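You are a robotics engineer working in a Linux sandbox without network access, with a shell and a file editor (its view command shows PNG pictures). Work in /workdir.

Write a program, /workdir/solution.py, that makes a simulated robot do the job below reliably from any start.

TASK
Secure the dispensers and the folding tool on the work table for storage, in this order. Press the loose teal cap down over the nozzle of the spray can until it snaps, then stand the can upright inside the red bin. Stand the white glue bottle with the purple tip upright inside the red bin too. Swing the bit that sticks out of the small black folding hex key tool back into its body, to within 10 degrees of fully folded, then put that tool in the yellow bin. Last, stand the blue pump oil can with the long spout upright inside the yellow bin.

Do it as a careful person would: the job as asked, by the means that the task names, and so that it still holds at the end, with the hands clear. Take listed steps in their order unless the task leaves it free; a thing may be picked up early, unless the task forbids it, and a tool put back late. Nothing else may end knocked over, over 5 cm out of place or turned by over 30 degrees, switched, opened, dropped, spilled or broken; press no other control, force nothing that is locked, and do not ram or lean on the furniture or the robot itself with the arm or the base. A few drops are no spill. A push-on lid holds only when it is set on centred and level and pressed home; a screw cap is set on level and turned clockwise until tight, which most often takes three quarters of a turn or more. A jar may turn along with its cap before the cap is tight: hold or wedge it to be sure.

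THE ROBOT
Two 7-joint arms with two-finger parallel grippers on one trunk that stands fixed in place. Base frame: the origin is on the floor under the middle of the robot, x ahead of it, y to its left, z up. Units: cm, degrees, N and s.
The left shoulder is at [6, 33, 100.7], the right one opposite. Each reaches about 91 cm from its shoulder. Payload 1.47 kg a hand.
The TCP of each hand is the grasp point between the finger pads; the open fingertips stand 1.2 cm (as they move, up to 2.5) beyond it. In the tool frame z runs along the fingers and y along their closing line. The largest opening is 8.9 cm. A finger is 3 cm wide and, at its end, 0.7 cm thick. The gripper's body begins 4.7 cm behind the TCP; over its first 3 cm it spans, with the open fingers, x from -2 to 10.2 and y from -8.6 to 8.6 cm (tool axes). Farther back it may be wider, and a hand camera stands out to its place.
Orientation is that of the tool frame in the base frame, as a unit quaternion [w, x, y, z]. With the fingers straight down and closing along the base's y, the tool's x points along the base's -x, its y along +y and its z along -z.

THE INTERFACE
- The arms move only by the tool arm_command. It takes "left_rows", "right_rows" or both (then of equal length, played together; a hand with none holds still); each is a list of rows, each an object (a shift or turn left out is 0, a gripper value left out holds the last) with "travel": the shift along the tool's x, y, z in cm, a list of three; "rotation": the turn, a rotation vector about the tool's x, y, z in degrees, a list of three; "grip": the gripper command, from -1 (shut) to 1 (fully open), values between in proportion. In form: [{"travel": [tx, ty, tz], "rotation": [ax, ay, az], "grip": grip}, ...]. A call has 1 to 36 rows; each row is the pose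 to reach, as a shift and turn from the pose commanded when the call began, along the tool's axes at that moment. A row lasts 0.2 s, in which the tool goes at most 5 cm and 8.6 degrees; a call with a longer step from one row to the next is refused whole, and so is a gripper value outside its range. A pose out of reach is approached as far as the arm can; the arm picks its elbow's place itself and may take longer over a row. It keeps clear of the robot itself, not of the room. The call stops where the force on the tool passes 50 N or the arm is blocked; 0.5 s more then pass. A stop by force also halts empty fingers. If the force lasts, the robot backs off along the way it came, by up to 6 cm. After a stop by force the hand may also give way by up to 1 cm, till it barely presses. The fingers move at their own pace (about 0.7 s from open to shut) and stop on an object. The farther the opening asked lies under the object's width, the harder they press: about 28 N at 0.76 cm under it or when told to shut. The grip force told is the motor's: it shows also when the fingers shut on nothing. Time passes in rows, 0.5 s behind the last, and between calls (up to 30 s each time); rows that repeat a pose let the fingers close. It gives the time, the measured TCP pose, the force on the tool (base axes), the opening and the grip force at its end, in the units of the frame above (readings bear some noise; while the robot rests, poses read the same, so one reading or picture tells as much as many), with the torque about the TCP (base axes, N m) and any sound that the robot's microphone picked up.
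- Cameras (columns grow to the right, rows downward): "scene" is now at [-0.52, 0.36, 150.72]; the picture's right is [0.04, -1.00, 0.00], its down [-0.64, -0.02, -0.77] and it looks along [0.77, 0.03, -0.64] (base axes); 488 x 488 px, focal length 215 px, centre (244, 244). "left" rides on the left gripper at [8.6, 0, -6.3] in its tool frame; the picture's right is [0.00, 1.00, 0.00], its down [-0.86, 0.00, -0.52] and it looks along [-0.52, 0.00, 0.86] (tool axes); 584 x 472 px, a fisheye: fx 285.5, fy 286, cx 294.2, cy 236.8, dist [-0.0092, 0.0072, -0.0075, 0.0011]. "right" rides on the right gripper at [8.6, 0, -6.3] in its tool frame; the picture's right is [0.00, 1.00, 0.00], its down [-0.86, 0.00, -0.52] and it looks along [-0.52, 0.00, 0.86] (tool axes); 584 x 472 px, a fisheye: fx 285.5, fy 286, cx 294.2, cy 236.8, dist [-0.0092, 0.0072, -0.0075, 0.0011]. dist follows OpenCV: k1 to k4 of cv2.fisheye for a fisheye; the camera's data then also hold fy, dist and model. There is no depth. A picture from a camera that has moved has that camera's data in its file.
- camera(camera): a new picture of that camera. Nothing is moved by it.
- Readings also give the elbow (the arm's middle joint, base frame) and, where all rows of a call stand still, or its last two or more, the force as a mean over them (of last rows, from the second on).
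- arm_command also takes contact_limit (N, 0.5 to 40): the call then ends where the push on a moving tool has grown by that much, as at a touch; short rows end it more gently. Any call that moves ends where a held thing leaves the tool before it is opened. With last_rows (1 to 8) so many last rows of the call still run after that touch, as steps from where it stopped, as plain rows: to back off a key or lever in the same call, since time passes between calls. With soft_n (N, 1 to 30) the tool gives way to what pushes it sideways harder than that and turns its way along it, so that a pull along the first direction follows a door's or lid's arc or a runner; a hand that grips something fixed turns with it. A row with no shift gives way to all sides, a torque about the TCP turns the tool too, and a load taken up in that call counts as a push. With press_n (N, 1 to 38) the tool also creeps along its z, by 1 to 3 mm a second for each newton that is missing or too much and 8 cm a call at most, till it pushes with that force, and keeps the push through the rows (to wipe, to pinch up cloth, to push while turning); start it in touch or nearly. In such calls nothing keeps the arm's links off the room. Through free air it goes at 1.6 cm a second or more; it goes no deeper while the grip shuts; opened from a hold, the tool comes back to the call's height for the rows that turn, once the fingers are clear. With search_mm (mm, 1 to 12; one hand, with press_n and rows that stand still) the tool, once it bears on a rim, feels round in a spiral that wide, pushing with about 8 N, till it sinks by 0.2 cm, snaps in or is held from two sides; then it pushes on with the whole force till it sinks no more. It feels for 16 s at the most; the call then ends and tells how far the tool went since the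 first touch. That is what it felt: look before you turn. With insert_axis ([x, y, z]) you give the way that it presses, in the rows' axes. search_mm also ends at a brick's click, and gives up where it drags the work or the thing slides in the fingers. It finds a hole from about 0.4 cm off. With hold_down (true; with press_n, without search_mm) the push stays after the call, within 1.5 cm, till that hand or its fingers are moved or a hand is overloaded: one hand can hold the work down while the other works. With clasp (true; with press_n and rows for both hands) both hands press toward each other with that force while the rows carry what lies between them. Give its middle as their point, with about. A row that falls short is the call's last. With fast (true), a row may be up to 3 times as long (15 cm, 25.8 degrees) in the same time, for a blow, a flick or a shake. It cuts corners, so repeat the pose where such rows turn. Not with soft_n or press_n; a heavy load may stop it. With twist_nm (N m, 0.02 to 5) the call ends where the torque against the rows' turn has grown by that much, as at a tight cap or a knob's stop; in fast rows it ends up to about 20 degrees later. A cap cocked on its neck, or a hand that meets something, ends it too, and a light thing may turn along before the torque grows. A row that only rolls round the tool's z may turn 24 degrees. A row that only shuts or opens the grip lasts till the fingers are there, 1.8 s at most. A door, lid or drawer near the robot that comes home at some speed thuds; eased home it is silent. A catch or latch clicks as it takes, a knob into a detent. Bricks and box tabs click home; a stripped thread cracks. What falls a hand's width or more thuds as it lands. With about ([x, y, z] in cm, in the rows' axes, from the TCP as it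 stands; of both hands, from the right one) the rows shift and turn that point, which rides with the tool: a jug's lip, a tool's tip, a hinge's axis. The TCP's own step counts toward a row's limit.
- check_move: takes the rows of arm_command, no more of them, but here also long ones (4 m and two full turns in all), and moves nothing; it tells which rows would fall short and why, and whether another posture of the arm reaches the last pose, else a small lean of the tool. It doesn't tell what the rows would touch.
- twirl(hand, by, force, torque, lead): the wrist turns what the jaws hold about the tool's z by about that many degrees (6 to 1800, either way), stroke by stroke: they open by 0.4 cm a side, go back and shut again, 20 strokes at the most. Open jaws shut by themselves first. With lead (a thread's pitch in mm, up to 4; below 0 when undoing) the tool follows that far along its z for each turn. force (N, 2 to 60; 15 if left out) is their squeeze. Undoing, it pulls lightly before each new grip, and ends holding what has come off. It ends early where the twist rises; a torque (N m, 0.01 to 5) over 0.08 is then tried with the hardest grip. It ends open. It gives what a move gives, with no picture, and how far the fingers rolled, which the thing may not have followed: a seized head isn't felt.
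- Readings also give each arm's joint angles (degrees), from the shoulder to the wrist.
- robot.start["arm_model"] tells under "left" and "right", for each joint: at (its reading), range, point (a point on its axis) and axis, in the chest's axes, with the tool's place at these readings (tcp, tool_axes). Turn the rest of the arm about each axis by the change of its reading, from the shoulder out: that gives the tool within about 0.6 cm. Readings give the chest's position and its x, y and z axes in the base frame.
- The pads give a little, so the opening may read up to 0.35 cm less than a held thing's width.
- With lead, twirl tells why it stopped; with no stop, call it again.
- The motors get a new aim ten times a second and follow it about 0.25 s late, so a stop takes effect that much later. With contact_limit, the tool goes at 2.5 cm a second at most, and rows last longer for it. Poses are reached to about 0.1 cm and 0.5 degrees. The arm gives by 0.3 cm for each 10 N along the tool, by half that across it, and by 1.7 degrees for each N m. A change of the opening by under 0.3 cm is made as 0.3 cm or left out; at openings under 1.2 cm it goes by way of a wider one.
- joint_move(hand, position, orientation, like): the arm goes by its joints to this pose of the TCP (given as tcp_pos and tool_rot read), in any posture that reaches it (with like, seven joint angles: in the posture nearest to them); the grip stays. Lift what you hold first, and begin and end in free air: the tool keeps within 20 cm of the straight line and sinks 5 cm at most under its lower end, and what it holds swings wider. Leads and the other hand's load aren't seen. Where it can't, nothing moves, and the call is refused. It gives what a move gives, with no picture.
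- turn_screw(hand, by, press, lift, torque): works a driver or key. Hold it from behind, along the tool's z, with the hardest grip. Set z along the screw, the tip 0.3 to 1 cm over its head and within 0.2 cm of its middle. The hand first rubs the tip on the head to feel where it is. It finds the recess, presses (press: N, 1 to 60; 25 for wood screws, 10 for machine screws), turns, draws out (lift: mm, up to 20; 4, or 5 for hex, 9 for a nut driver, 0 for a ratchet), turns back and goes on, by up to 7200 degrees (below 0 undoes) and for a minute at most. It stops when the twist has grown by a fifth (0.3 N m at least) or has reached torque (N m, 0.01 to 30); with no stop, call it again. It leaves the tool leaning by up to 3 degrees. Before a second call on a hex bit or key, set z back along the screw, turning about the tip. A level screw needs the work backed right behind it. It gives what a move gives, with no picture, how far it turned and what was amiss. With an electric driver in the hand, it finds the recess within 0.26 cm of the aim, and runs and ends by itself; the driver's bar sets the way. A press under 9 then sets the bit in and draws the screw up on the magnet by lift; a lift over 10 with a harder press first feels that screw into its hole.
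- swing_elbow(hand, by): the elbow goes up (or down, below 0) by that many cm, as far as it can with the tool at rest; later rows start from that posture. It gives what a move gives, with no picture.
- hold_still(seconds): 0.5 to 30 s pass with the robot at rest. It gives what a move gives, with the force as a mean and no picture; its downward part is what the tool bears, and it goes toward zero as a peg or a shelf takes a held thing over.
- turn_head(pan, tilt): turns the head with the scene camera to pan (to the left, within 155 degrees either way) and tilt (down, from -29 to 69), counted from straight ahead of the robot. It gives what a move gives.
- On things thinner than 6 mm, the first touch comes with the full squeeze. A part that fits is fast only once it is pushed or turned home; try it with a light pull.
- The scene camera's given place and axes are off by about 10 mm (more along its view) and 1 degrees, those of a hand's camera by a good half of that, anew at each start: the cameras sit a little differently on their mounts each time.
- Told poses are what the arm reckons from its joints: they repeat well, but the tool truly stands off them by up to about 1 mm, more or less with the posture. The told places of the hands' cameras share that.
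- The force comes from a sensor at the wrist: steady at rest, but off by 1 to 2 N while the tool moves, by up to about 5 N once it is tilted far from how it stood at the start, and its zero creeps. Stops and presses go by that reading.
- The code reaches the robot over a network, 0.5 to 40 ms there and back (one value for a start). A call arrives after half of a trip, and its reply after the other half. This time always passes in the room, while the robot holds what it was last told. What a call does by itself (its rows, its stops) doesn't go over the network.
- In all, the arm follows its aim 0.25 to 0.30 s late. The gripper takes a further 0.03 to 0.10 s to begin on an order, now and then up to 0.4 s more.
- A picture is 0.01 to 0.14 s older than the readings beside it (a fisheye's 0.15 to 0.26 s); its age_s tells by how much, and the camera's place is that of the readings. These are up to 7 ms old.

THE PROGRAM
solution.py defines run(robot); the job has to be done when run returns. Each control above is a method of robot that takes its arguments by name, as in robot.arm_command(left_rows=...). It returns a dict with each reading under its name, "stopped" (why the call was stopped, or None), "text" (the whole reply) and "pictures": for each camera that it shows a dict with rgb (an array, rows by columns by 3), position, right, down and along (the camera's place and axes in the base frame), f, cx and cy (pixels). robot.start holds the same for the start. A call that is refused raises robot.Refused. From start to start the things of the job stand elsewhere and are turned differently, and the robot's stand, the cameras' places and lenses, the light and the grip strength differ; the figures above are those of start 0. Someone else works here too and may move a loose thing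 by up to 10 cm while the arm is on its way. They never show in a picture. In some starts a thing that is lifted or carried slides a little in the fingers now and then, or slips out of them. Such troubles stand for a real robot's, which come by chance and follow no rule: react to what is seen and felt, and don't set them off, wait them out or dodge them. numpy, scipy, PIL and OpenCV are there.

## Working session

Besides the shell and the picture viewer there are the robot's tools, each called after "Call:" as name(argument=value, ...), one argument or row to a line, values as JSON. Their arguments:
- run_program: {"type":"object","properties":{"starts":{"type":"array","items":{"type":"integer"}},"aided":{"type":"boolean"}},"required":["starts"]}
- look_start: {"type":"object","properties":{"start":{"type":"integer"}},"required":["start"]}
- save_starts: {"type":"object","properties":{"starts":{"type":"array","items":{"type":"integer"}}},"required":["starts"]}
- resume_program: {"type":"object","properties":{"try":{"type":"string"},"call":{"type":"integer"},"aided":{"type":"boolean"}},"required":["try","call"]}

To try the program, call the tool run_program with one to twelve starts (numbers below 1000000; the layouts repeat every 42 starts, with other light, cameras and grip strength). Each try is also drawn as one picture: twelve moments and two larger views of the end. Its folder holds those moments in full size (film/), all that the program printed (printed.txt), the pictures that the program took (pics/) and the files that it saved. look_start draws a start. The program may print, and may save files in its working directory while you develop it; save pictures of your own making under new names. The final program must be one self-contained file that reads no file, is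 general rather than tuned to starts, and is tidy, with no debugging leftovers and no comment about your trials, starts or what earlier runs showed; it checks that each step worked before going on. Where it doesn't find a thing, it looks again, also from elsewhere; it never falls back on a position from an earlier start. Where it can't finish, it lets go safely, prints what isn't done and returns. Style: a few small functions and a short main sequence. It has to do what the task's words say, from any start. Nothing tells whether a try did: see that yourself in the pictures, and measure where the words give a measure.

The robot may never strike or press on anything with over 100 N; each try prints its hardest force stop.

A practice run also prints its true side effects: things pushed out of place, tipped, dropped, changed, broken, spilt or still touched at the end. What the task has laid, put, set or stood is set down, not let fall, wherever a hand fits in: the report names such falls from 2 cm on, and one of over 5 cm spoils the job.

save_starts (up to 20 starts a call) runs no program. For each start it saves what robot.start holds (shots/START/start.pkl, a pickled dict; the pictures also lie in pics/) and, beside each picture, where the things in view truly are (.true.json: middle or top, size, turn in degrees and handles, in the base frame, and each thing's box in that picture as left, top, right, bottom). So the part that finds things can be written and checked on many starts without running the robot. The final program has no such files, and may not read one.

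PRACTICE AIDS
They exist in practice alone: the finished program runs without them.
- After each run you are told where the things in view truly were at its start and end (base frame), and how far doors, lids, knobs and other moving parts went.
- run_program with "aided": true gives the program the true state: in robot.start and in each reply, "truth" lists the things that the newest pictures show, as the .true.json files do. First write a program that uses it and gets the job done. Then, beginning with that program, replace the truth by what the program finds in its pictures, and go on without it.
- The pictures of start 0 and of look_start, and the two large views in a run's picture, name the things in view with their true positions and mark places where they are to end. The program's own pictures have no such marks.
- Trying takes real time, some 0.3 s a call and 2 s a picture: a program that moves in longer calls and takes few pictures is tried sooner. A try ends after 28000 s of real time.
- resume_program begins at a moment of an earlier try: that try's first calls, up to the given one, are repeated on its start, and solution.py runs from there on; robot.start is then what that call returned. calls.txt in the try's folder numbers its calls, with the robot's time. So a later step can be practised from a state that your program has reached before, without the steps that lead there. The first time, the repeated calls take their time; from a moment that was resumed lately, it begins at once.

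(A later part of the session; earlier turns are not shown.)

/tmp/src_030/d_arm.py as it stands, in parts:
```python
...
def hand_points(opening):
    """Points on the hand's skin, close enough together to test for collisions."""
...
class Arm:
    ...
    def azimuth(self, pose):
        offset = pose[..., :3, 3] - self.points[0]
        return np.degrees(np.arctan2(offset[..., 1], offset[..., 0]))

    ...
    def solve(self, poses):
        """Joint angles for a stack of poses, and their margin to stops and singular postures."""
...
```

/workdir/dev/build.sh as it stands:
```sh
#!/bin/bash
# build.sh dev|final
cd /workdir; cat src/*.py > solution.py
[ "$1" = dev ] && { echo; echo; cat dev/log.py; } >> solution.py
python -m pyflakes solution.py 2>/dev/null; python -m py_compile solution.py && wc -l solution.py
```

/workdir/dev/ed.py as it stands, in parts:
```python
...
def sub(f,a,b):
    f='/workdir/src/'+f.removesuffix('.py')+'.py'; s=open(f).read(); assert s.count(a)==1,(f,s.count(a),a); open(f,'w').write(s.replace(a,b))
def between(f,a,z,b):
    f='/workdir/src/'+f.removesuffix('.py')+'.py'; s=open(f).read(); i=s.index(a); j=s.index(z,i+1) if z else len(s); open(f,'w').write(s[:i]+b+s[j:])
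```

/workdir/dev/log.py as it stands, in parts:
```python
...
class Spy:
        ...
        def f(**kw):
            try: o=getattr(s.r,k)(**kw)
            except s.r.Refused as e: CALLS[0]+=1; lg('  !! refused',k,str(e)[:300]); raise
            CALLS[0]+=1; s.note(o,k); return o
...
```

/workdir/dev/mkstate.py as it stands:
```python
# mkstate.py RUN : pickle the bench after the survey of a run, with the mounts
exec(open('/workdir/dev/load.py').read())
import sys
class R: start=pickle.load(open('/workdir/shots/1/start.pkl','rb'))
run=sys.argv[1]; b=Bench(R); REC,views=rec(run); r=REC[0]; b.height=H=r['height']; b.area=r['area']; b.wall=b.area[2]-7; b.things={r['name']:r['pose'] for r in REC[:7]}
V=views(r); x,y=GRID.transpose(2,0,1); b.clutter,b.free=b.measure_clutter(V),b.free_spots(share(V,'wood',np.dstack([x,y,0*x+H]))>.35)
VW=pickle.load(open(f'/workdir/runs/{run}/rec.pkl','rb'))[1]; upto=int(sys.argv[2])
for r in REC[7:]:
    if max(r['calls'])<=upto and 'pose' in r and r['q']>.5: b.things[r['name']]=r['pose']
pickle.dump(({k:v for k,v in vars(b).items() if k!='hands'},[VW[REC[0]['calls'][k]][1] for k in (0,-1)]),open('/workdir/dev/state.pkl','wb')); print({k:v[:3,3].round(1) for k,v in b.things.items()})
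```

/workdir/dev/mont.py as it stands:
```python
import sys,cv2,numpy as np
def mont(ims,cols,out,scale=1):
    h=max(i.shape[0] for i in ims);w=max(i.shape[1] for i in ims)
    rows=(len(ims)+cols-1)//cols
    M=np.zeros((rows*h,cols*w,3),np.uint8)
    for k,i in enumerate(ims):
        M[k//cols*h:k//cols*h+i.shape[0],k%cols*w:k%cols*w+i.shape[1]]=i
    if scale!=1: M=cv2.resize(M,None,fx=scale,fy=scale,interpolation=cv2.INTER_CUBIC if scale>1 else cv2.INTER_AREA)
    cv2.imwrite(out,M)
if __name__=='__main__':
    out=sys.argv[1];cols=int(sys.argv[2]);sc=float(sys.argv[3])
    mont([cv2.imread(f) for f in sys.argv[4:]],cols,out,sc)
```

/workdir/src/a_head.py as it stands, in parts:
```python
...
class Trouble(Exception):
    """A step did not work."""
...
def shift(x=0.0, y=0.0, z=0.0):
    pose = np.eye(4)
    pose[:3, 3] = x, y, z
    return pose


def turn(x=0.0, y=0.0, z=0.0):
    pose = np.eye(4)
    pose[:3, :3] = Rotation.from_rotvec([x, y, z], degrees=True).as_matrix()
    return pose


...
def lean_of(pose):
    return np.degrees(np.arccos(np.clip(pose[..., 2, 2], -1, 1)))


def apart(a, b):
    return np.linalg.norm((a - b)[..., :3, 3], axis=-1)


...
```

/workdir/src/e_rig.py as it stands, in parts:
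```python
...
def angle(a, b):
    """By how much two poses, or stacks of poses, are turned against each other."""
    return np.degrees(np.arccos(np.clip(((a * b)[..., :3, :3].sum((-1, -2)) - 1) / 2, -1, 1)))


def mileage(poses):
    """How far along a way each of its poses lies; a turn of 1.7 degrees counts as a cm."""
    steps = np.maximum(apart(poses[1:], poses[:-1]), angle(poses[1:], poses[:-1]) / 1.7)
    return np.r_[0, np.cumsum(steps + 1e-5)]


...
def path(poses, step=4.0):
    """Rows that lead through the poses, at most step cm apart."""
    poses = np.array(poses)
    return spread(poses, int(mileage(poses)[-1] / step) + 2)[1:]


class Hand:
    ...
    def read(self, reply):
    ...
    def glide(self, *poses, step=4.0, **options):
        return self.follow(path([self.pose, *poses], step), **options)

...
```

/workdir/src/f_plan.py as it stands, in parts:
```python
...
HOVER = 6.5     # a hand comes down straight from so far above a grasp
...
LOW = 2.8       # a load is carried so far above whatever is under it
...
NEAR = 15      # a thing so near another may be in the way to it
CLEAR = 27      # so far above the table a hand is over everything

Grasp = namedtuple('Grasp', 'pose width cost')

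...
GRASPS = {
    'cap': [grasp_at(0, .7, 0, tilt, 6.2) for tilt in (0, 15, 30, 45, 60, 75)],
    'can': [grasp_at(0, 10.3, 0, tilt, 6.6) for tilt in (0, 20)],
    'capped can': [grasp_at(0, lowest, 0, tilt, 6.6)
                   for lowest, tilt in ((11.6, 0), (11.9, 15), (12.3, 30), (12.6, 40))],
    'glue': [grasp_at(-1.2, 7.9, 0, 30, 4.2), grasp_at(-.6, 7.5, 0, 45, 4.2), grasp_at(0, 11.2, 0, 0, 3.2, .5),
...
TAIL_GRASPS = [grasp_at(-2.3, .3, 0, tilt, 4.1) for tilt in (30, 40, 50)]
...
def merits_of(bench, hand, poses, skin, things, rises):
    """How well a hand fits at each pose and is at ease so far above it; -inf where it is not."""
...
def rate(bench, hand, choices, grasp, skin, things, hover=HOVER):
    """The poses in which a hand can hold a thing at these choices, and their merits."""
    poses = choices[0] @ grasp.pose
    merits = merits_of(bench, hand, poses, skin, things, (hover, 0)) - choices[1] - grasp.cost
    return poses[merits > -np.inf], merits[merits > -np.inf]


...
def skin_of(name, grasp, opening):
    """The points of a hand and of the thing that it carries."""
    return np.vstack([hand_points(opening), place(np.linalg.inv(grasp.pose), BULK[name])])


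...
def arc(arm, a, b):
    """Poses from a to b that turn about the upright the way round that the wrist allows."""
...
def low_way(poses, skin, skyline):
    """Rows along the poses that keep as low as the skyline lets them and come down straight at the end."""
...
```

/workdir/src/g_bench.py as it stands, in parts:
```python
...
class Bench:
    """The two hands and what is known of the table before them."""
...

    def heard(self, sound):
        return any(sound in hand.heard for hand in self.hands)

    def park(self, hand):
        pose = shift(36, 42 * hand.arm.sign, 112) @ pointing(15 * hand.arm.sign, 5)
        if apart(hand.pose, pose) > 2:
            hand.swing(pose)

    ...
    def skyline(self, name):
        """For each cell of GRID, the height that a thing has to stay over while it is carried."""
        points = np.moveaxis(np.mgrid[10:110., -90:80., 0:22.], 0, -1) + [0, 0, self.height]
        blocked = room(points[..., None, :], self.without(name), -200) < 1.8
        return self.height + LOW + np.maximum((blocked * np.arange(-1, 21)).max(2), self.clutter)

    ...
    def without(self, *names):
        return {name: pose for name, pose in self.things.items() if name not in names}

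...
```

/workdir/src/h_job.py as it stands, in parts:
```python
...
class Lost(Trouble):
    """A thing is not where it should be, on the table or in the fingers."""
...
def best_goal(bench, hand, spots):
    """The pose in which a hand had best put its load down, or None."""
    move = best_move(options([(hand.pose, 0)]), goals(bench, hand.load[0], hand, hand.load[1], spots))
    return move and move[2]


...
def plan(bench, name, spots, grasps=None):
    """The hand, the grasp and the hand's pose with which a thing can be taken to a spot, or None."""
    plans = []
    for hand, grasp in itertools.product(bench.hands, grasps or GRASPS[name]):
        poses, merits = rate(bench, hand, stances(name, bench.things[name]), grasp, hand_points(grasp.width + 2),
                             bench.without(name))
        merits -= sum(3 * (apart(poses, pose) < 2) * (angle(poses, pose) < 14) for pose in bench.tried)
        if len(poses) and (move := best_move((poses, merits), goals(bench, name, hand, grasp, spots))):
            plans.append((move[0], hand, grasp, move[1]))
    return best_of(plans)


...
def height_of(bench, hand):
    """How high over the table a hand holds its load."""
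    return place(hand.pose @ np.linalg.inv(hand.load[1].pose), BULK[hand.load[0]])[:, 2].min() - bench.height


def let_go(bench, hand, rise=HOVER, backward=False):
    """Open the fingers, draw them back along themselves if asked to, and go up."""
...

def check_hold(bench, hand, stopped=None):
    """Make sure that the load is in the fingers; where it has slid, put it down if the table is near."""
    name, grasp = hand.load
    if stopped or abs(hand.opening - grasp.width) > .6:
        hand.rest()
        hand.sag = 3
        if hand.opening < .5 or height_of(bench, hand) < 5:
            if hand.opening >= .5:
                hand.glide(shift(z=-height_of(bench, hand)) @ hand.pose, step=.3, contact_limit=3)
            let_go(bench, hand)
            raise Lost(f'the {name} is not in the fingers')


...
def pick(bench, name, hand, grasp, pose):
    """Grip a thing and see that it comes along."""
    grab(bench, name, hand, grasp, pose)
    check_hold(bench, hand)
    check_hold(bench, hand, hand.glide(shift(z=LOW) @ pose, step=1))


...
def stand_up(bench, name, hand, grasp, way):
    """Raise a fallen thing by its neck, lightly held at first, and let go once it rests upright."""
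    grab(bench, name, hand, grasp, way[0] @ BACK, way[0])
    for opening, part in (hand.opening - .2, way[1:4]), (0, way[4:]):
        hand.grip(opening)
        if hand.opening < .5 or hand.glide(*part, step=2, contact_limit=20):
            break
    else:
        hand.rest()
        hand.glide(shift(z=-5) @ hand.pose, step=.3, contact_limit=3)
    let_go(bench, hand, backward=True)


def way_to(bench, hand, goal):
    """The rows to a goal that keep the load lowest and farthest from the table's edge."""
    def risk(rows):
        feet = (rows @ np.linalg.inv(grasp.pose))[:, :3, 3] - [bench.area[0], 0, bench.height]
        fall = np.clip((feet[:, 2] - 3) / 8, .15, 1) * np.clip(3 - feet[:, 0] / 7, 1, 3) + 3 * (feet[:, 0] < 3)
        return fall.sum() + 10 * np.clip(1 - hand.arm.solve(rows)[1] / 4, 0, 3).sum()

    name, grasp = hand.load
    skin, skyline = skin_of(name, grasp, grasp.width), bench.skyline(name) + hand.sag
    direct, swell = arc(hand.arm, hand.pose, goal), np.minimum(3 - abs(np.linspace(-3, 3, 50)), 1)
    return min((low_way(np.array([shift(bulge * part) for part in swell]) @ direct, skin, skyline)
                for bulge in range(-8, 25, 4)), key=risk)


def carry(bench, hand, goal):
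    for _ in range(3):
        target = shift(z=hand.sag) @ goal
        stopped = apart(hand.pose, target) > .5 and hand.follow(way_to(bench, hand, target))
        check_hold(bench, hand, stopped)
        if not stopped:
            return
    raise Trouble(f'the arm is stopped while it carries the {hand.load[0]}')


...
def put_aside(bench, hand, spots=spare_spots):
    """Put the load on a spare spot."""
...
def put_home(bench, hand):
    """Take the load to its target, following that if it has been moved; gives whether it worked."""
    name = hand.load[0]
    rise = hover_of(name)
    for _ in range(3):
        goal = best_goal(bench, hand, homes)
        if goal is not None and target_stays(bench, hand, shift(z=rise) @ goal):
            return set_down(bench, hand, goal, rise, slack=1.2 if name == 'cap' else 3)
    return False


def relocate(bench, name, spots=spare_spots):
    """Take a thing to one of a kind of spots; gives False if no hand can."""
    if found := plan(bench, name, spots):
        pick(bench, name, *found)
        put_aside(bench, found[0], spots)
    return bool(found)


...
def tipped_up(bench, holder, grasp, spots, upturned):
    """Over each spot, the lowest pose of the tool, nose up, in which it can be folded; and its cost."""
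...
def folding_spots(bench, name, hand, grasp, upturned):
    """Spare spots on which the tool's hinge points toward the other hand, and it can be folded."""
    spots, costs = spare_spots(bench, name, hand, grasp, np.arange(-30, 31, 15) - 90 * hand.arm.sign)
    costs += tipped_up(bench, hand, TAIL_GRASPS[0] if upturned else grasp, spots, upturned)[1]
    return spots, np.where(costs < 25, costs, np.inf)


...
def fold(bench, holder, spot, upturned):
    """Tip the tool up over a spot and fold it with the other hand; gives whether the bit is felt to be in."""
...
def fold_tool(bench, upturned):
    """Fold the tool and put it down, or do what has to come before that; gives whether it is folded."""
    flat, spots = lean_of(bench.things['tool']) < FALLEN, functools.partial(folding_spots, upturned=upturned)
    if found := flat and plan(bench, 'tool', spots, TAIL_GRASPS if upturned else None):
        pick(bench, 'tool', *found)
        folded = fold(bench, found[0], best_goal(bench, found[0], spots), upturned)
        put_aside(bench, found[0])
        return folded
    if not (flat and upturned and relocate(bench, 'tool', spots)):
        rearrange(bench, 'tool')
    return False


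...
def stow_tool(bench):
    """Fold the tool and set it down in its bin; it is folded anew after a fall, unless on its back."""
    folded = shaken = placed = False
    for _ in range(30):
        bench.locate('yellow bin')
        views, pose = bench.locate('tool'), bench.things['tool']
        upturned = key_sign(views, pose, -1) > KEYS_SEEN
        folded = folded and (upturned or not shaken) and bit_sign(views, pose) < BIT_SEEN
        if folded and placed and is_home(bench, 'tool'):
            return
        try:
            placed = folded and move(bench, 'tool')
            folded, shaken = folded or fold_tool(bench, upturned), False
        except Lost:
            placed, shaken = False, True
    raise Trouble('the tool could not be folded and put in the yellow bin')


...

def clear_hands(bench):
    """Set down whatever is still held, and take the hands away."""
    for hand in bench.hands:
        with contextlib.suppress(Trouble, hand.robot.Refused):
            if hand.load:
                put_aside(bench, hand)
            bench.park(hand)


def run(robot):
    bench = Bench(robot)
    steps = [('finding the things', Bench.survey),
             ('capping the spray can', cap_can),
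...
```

```bash
cd /workdir; cat dev/x.py | head -20; grep -n -E 'plan |see (red|capped|glue)' runs/040_start63/log.txt | tail -8 | cut -c1-170; python dev/mkstate.py 040_start63 144; cat > /tmp/t63.py <<'E'
exec(open('/workdir/dev/load.py').read())
class R: start=pickle.load(open('/workdir/shots/1/start.pkl','rb'))
b=Bench(R); S,M=pickle.load(open('/workdir/dev/state.pkl','rb')); vars(b).update(S); T=b.things; del T['cap'],T['can']
h,g,p=plan(b,'glue',homes); print(h.side,[x is g for x in GRASPS['glue']].index(True),p[:3,3],180-lean_of(p))
h.pose=shift(z=LOW)@p; h.load=('glue',g); goal=shift(z=LOW)@best_goal(b,h,homes); print(goal[:3,3],angle(goal,h.pose),b.area)
skin,sky=skin_of('glue',g,g.width),b.skyline('glue')
direct,swell=arc(h.arm,h.pose,goal),np.minimum(3-abs(np.linspace(-3,3,50)),1)
for bulge in range(-16,12,4):
    rows=low_way(np.array([shift(bulge*part) for part in swell])@direct,skin,sky); f=(rows@np.linalg.inv(g.pose))[:,:3,3]
    print(bulge,h.arm.solve(rows)[1].round().astype(int),(f[:,2]-b.height).round().astype(int))
E
python /tmp/t63.py
```

```text
# experiment harness: loads the source pieces
import glob,pickle,sys,time
for _f in sorted(glob.glob('/workdir/src/*.py')): exec(compile(open(_f).read(),_f,'exec'))
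np.set_printoptions(precision=2,suppress=True,linewidth=150)
sys.path.insert(0,'/workdir/dev')
def truthpose(AT):
    T={}
    for t in AT:
        if 'centre' not in t or 'yaw' not in t: continue
        c=t['centre']; P=shift(c[0],c[1],t['foot_top_z'][0])@turn(z=t['yaw']); n=t['name']
        if n=='parts bin': T['yellow bin' if c[1]>20 else 'red bin']=P@turn(z=-90)
        if n=='lid': T['cap']=P
        if n=='contact cleaner can': T['can']=P
        if n=='glue bottle': T['glue']=P
        if n=='oil can': T['oil can']=P@shift(2.9)
        if n=='folding hex key tool': T['tool']=P@turn(z=90)
    return T
def say(h,tag=''):
    r=h.reply; print(tag,h.side,h.pose[:3,3],'F',h.force,'w',h.opening,'gf',r[h.side+'_grip_force'],'q',np.round(r[h.side+'_joint angles']),r['stopped'],[l for l in r['text'].split('\n') if 'ound' in l or 'lick' in l])
def at(p,R):
42:[109 147s]   see red bin n1 q 0.00 [ 68.13 -14.61  71.56] face 0.00/0.00 yaw -107 tilt 0 moved 0.0 err [-0.07 -0.01] -0.8 ttilt 0
46:[112 152s]   see red bin n2 q 0.68 [ 68.32 -14.71  71.56] face 0.00/0.00 yaw -106 tilt 0 moved 0.2 err [ 0.12 -0.11] -0.4 ttilt 0
54:[122 167s]   see capped can n2 q 0.72 [ 66.37 -20.48  71.96]  moved 0.1 err [0.07 0.12] ttilt 0
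56:[128 176s]   see red bin n2 q 0.81 [ 68.13 -14.59  71.56] face 0.11/0.00 yaw -107 tilt 0 moved 0.0 err [-0.07  0.01] -0.8 ttilt 0
57:[134 181s]   see glue n2 q 0.74 [ 72.47 -32.13  71.56] face 0.24/0.24 yaw -16 tilt 0 moved 0.0 err [0.07 0.17] -178.7 ttilt 0
59:[134 181s] plan glue homes right grasp [9] gap 2.8 (1s)
60:[139 191s]   see glue n1 q 0.60 [ 72.5  -32.22  71.56] face 0.21/0.21 yaw -16 tilt 0 moved 0.1 err [0.1  0.08] -179.4 ttilt 0
67:[144 198s]   see red bin n1 q 0.66 [ 68.29 -14.57  71.56] face 0.18/0.00 yaw -106 tilt 0 moved 0.2 err [0.09 0.03] -0.4 ttilt 0
{'red bin': array([ 68.3, -14.6,  71.6]), 'yellow bin': array([67.6, 46.6, 71.6]), 'oil can': array([ 76.3, -47.9,  71.6]), 'glue': array([ 72.5, -32.2,  71.6]), 'cap': array([62.1, 23. , 71.6]), 'can': array([73.2, 19.1, 71.6]), 'tool': array([69.5,  9.5, 71.6]), 'capped can': array([ 66.4, -20.5,  72. ])}
right 9 [ 72.5  -32.22  87.15] 9.999999999999972
[ 68.77 -12.94  90.35] 14.932170678956004 (np.float64(55.0), np.float64(110.0), np.float64(-66.0), 70)
-16 [23 13  5 28 43 54 54 53 56 57 59 57 56 55 62 57 43 26 11 11 25 33 39 44] [ 7 11 14 14 11  7  4  5  8 12 15 16 16 16 16 18 21 21 19 19 15 11  7  3]
-12 [ 24  14 -99  23  42  54  56  60  56  55  58  64  57  44  28   4   4  20  29  35  40  44] [ 7 11 15 16 14 11 14 16 19 21 20 17 20 21 21 20 20 17 13 10  7  3]
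-8 [ 24  14 -99  16  37  40  39  42  44  43  28  -7  -7  18  28  35  40  44] [ 7 10 14 16 16 19 21 21 21 21 21 21 21 17 14 10  7  3]
-4 [ 24  14 -99  16  18  20  25  28  26  -7  -7  18  28  35  40  44] [ 7 11 15 16 19 21 21 21 21 21 21 17 14 10  7  3]
0 [ 23  14 -99 -99 -99 -99 -99 -99  -7  -7  18  28  35  40  44] [ 7 11 15 17 20 21 21 21 21 21 17 14 10  7  3]
4 [ 24  15  -7 -99 -99 -99 -99 -99 -99 -99  12  12  25  33  39  44] [ 6 10 14 16 16 18 21 21 21 21 19 19 15 11  7  3]
8 [ 23  14 -99 -99 -99 -99 -99 -99 -99 -99 -99   1  29  29  35  40  44] [ 7 11 15 16 15 12 12 16 16 16 16 16 13 13 10  7  3]
```

```bash
cd /workdir; grep -v -E 'hold|way|carry|see yellow' runs/040_start43/log.txt | awk '{n=substr($1,2)+0} n>=180 && n<=400' | cut -c1-200
```

```text
[180 257s] grab l [64.83 10.29 74.78] w 4.13 F [-1.2  0.4 -0.7] q [  10   52    3   79   32   59 -120] (0s)
[181 258s] pick l [64.86 10.18 77.47] w 4.13 F [-1.  -0.1 -2.6] q [  10   49    3   79   32   62 -118] (0s)
[187 281s]   sweep at [64.   12.   84.24] pitch 68 yaw -90
[193 301s] fold True bit 0.0 keys [0.1, 0.1, 0.1, 0.1, 0.1] depth [np.float64(1.53)] (1s)
[195 308s]   let_go tool w 4.08 z 0.29 at [67.43  9.69]
[197 311s] set_down True l [67.45  9.73 98.51] w 5.12 F [0.7 1.4 0. ] q [ 67  57 -70  66  24  77  72] (0s)
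[197 311s] put_aside  (0s)
[209 322s]   see tool n2 q 0.85 [67.32  9.62 71.52] face 0.31/0.35 yaw -120 tilt 0 bit 0.04 keys 0.06 tbit 0.0 moved 0.6 err [0.02 0.22] 0.1 ttilt 1
[209 322s] plan tool homes left grasp [7] gap 2.5 (7s)
[214 336s]   see tool n1 q 0.67 [67.51  9.6  71.52] face 0.47/0.44 yaw -120 tilt 0 bit 0.07 keys 0.08 tbit 0.0 moved 0.2 err [0.21 0.2 ] 0.3 ttilt 1
[216 340s] grab l [67.62 10.24 74.71] w 4.08 F [0.4 1.5 0.5] q [ 32  53  -5  78 -33  53 111] (0s)
[217 342s] pick l [67.77 10.24 77.54] w 4.08 F [ 0.6  1.4 -1.2] q [ 31  51  -2  77 -34  57 109] (0s)
[220 345s]   !! arm_command stopped in row 6 (left hand): the held thing left the tool;  
[221 346s]   let_go tool w 0.0 z 13.31 at [64.84 22.98]
[223 349s] put_home raised Lost('the tool is not in the fingers')
[235 361s]   see tool n2 q 0.85 [67.8  24.03 71.52] face 0.39/0.29 yaw 70 tilt 0 bit 0.00 keys 0.05 tbit 5.8 moved 3.8 err [0.   0.23] -179.6 ttilt 1
[235 361s] plan tool folding left grasp [6] gap 3.0 (3s)
[240 372s]   see tool n1 q 0.70 [67.85 23.81 71.52] face 0.56/0.38 yaw 70 tilt 0 bit 0.00 keys 0.09 tbit 5.8 moved 0.2 err [0.05 0.01] -179.7 ttilt 1
[242 376s] grab l [67.54 23.31 74.67] w 4.13 F [-1.   0.9 -0.3] q [   1   50    3   80   20   57 -119] (0s)
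[243 378s] pick l [67.56 23.39 77.42] w 4.13 F [-0.5  0.8 -2.1] q [   0   48    3   80   19   60 -118] (0s)
[249 399s]   sweep at [67.    9.   86.72] pitch 68 yaw -90
[255 420s] fold True bit 2.5 keys [0.0, 0.0, 2.7, 3.9, 2.1] depth [np.float64(1.69)] (0s)
[256 421s]   !! arm_command stopped in row 6 (left hand): the held thing left the tool;  
[257 422s]   let_go tool w 0.0 z 3.32 at [63.31 11.55]
[259 426s] set_down raised Lost('the tool is not in the fingers')
[259 426s] put_aside raised Lost('the tool is not in the fingers')
[271 438s]   see tool n2 q 0.76 [55.77 -1.01 71.52] face 0.56/0.54 yaw 161 tilt 0 bit 0.05 keys 0.25 tbit 4.6 moved 12.2 err [-0.13  0.19] -178.6 ttilt 179
[271 438s]   see tool on edge n2 q 0.58 [55.85 -0.33 71.52] face 0.46/0.44 yaw 156 tilt 0  
[271 438s]   see fallen tool n2 q 0.58 lean 90 ttilt 179 err [-0.05  0.87  0.97]
[271 438s] plan tool folding NONE (0s)
[271 438s] plan tool folding right grasp [7] gap 0.4 (1s)
[277 450s]   see tool n1 q 0.69 [56.1  -1.14 71.52] face 0.92/0.90 yaw 159 tilt 0 bit 0.03 keys 0.44 tbit 4.6 moved 0.4 err [0.2  0.06] 178.6 ttilt 179
[279 454s] grab r [56.31 -1.47 74.85] w 4.08 F [-1.  -0.5  2. ] q [ 43  41  -3 100 -42  44 115] (0s)
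[280 456s] pick r [56.23 -1.55 77.34] w 4.08 F [-0.5 -0.1 -2. ] q [ 43  38  -3 101 -41  46 113] (0s)
[282 462s]   let_go tool w 4.08 z 0.12 at [64.42  2.46]
[284 466s] set_down True r [63.5   1.76 98.47] w 5.12 F [-0.7  0.1 -1.5] q [ 44  52  -6  42 -25  92 100] (0s)
[284 466s] put_aside  (0s)
[297 479s]   see tool n2 q 0.84 [64.06  2.91 71.52] face 0.69/0.66 yaw 122 tilt 0 bit 0.02 keys 0.35 tbit 4.6 moved 0.2 err [-0.04 -0.09] -178.5 ttilt 179
[297 479s] plan tool folding NONE (0s)
[297 479s] plan tool folding right grasp [7] gap 1.7 (5s)
[303 493s]   see tool n1 q 0.72 [64.33  2.65 71.52] face 0.96/0.90 yaw 120 tilt 0 bit 0.03 keys 0.52 tbit 4.6 moved 0.4 err [ 0.23 -0.35] -179.8 ttilt 179
[305 498s] grab r [64.48  2.29 74.79] w 4.08 F [-0.4 -0.5 -0.4] q [ 41  64  -2  57 -31  67 113] (0s)
[306 499s] pick r [64.37  2.28 77.44] w 4.08 F [-0.2 -0.1 -2.1] q [ 41  61  -2  58 -30  69 112] (0s)
[307 503s]   let_go tool w 4.08 z 0.02 at [64.39  2.4 ]
[309 506s] set_down True r [63.53  1.86 98.54] w 5.12 F [-0.5  0.2  0.1] q [ 43  52  -3  41 -27  93 101] (0s)
[309 506s] put_aside  (0s)
[322 519s]   see tool n2 q 0.87 [63.98  3.02 71.52] face 0.70/0.66 yaw 121 tilt 0 bit 0.02 keys 0.35 tbit 4.6 moved 0.0 err [-0.02  0.02] -179.8 ttilt 179
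[322 519s] plan tool folding NONE (0s)
[322 519s] plan tool folding right grasp [7] gap 1.8 (5s)
[328 533s]   see tool n1 q 0.71 [64.25  2.76 71.52] face 1.01/0.92 yaw 121 tilt 0 bit 0.02 keys 0.56 tbit 4.6 moved 0.4 err [ 0.25 -0.24] 179.7 ttilt 179
[330 538s] grab r [64.37  2.44 74.72] w 4.13 F [-0.6  0.  -0.4] q [ 41  65  -1  56 -31  68 113] (0s)
[331 540s] pick r [64.34  2.45 77.41] w 4.13 F [-0.5 -0.2 -2.2] q [ 41  62  -1  57 -30  70 112] (0s)
[332 543s]   let_go tool w 4.13 z -0.03 at [64.43  2.42]
[334 546s] set_down True r [63.41  1.99 98.55] w 5.15 F [-0.3  0.  -0.2] q [ 43  52  -3  41 -27  92 101] (0s)
[334 546s] put_aside  (0s)
[347 559s]   see tool n2 q 0.84 [63.99  3.01 71.52] face 0.69/0.66 yaw 120 tilt 0 bit 0.02 keys 0.35 tbit 4.6 moved 0.1 err [-0.11  0.01] -179.6 ttilt 179
[347 559s] plan tool folding NONE (0s)
[347 559s] plan tool folding right grasp [7] gap 1.8 (5s)
[353 574s]   see tool n1 q 0.71 [64.27  2.74 71.52] face 0.95/0.87 yaw 120 tilt 0 bit 0.04 keys 0.51 tbit 4.6 moved 0.4 err [ 0.17 -0.26] -179.6 ttilt 179
[355 579s] grab r [64.29  2.4  74.69] w 4.08 F [-0.7 -0.1 -0.2] q [ 41  65  -1  55 -30  69 114] (0s)
[356 580s] pick r [64.32  2.42 77.45] w 4.08 F [-0.6 -0.3 -1.6] q [ 41  62  -1  56 -30  70 112] (0s)
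[357 583s]   let_go tool w 4.08 z -0.03 at [64.41  2.46]
[359 586s] set_down True r [63.54  1.92 98.27] w 5.12 F [-0.1 -0.3 -1.5] q [ 43  53  -3  39 -27  94 100] (0s)
[359 586s] put_aside  (0s)
[372 601s]   see tool n2 q 0.85 [64.08  2.95 71.52] face 0.69/0.73 yaw 120 tilt 0 bit 0.02 keys 0.34 tbit 4.5 moved 0.1 err [-0.02 -0.05] 179.7 ttilt 179
[372 601s] plan tool folding NONE (0s)
[372 601s] plan tool folding right grasp [7] gap 1.7 (4s)
[378 615s]   see tool n1 q 0.69 [64.33  2.69 71.52] face 0.94/0.85 yaw 120 tilt 0 bit 0.03 keys 0.53 tbit 4.5 moved 0.4 err [ 0.23 -0.31] -180.0 ttilt 179
[380 619s] grab r [64.42  2.33 74.71] w 4.08 F [-0.5 -0.1 -0.6] q [ 41  65  -1  56 -31  68 115] (0s)
[381 621s] pick r [64.4   2.3  77.44] w 4.08 F [-0.4 -0.1 -2.3] q [ 41  63  -1  55 -30  71 113] (0s)
[382 624s]   let_go tool w 4.08 z -0.03 at [64.49  2.46]
[384 628s] set_down True r [63.62  1.87 98.42] w 5.15 F [-0.1  0.2 -0.3] q [ 43  53  -2  39 -27  93 101] (0s)
[384 628s] put_aside  (0s)
[397 642s]   see tool n2 q 0.86 [64.11  3.11 71.52] face 0.68/0.71 yaw 119 tilt 0 bit 0.02 keys 0.35 tbit 4.5 moved 0.0 err [ 0.01 -0.09] 179.3 ttilt 179
[397 642s] plan tool folding NONE (0s)
[397 642s] plan tool folding right grasp [7] gap 1.8 (5s)
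```

```bash
cd /workdir; python - <<'E'
exec(open('dev/ed.py').read())
open('src/f_plan.py','a').write('''

def within_reach(arm, rows, grasp):
    """The rows, leant toward the shoulder about the load's foot wherever the arm would be stretched."""
    rows = rows.copy()
    for _ in range(8):
        joints, margins = arm.solve(rows)
        far = (joints[:, 3] < 30) | (margins < -90)
        if not far.any():
            break
        for row in np.flatnonzero(far):
            foot = shift(*(rows[row] @ np.linalg.inv(grasp.pose))[:3, 3]) @ turn(z=arm.azimuth(rows[row]))
            rows[row] = foot @ turn(y=-3) @ np.linalg.inv(foot) @ rows[row]
    return np.concatenate([rows[:1], *(path(pair, 4.5) for pair in zip(rows, rows[1:]))])
''')
sub('h_job.py','''    return min((low_way(np.array([shift(bulge * part) for part in swell]) @ direct, skin, skyline)
                for bulge in range(-8, 25, 4)), key=risk)
''','''    ways = [low_way(np.array([shift(bulge * part) for part in swell]) @ direct, skin, skyline)
            for bulge in range(-8, 25, 4)]
    return within_reach(hand.arm, min(ways, key=risk), grasp)
''')
sub('h_job.py','''def check_hold(bench, hand, stopped=None):''','''def lower(bench, hand):
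    """Put the load down right where it is."""
    if hand.opening > EMPTY:
        hand.glide(shift(z=-height_of(bench, hand)) @ hand.pose, step=.3, contact_limit=3)
    let_go(bench, hand)


def check_hold(bench, hand, stopped=None):''')
sub('h_job.py','''        if hand.opening < .5 or height_of(bench, hand) < 5:
            if hand.opening >= .5:
                hand.glide(shift(z=-height_of(bench, hand)) @ hand.pose, step=.3, contact_limit=3)
            let_go(bench, hand)
''','''        if hand.opening <= EMPTY or height_of(bench, hand) < 5:
            lower(bench, hand)
''')
sub('h_job.py','if hand.opening < .5 or hand.glide(*part','if hand.opening <= EMPTY or hand.glide(*part')
sub('f_plan.py','''CLEAR = 27      # so far above the table a hand is over everything
''','''CLEAR = 27      # so far above the table a hand is over everything
EMPTY = .5      # fingers that shut so far hold nothing
''')
sub('h_job.py','''    raise Trouble(f'the arm is stopped while it carries the {hand.load[0]}')
''','''    name = hand.load[0]
    lower(bench, hand)
    raise Lost(f'the arm is stopped while it carries the {name}')
''')
# no going round in circles
sub('h_job.py','''        merits -= sum(3 * (apart(poses, pose) < 2) * (angle(poses, pose) < 14) for pose in bench.tried)
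''','')
sub('f_plan.py','''    merits = merits_of(bench, hand, poses, skin, things, (hover, 0)) - choices[1] - grasp.cost
''','''    merits = merits_of(bench, hand, poses, skin, things, (hover, 0)) - choices[1] - grasp.cost
    merits -= sum(3 * (apart(poses, pose) < 2) * (angle(poses, pose) < 14) for pose in bench.tried)
''')
sub('h_job.py','''        pick(bench, name, *found)
        put_aside(bench, found[0], spots)
    return bool(found)''','''        pick(bench, name, *found)
        bench.tried.append(found[2])
        put_aside(bench, found[0], spots)
    return bool(found)''')
sub('h_job.py','''    costs += tipped_up(bench, hand, TAIL_GRASPS[0] if upturned else grasp, spots, upturned)[1]
''','''    if upturned:
        grasp = TAIL_GRASPS[0]
        costs -= merits_of(bench, hand, spots @ grasp.pose, hand_points(6.1), bench.without(name), (HOVER, 0))
    costs += tipped_up(bench, hand, grasp, spots, upturned)[1]
''')
sub('h_job.py','''    """Fold the tool and put it down, or do what has to come before that; gives whether it is folded."""''','''    """Pick the tool up and fold it, or do what has to come before that; gives whether it is folded."""''')
sub('h_job.py','''        folded = fold(bench, found[0], best_goal(bench, found[0], spots), upturned)
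        put_aside(bench, found[0])
        return folded
''','''        return fold(bench, found[0], best_goal(bench, found[0], spots), upturned)
''')
sub('h_job.py','''            folded, shaken = folded or fold_tool(bench, upturned), False
''','''            folded, shaken = folded or fold_tool(bench, upturned), False
            for hand in bench.busy():
                put_aside(bench, hand)
''')
sub('g_bench.py','''    def heard(self, sound):''','''    def busy(self):
        return [hand for hand in self.hands if hand.load]

    def heard(self, sound):''')
between('h_job.py','def clear_hands','def run','''def clear_hands(bench):
    """Set down whatever is still held, and take the hands away."""
    for set_free in put_aside, lower:
        for hand in bench.busy():
            with contextlib.suppress(Trouble, hand.robot.Refused):
                set_free(bench, hand)
    for hand in bench.hands:
        with contextlib.suppress(Trouble, hand.robot.Refused):
            bench.park(hand)


''')
E
cat >> /tmp/t63.py <<'E'
t=time.time(); rows=way_to(b,h,goal); print(time.time()-t); f=rows@np.linalg.inv(g.pose); print(h.arm.solve(rows)[1].round(), lean_of(f).round(), (f[:,2,3]-b.height).round(), np.diff(mileage(rows)).round(1))
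E
python /tmp/t63.py | tail -4
```

```text
4 [ 24  15  -7 -99 -99 -99 -99 -99 -99 -99  12  12  25  33  39  44] [ 6 10 14 16 16 18 21 21 21 21 19 19 15 11  7  3]
8 [ 23  14 -99 -99 -99 -99 -99 -99 -99 -99 -99   1  29  29  35  40  44] [ 7 11 15 16 15 12 12 16 16 16 16 16 13 13 10  7  3]
0.14822149276733398
[24. 14. 19. 16. 18. 20. 25. 28. 26. 21. 21. 18. 28. 35. 40. 44.] [0. 0. 3. 0. 0. 0. 0. 0. 0. 3. 3. 0. 0. 0. 0. 0.] [ 7. 11. 15. 16. 19. 21. 21. 21. 21. 21. 21. 17. 14. 10.  7.  3.] [3.9 4.  2.4 3.8 3.3 3.9 3.9 3.7 3.2 0.  3.6 3.5 3.5 3.5 3.5]
```

```bash
cd /workdir; dev/build.sh dev
```

```text
1775 solution.py
```

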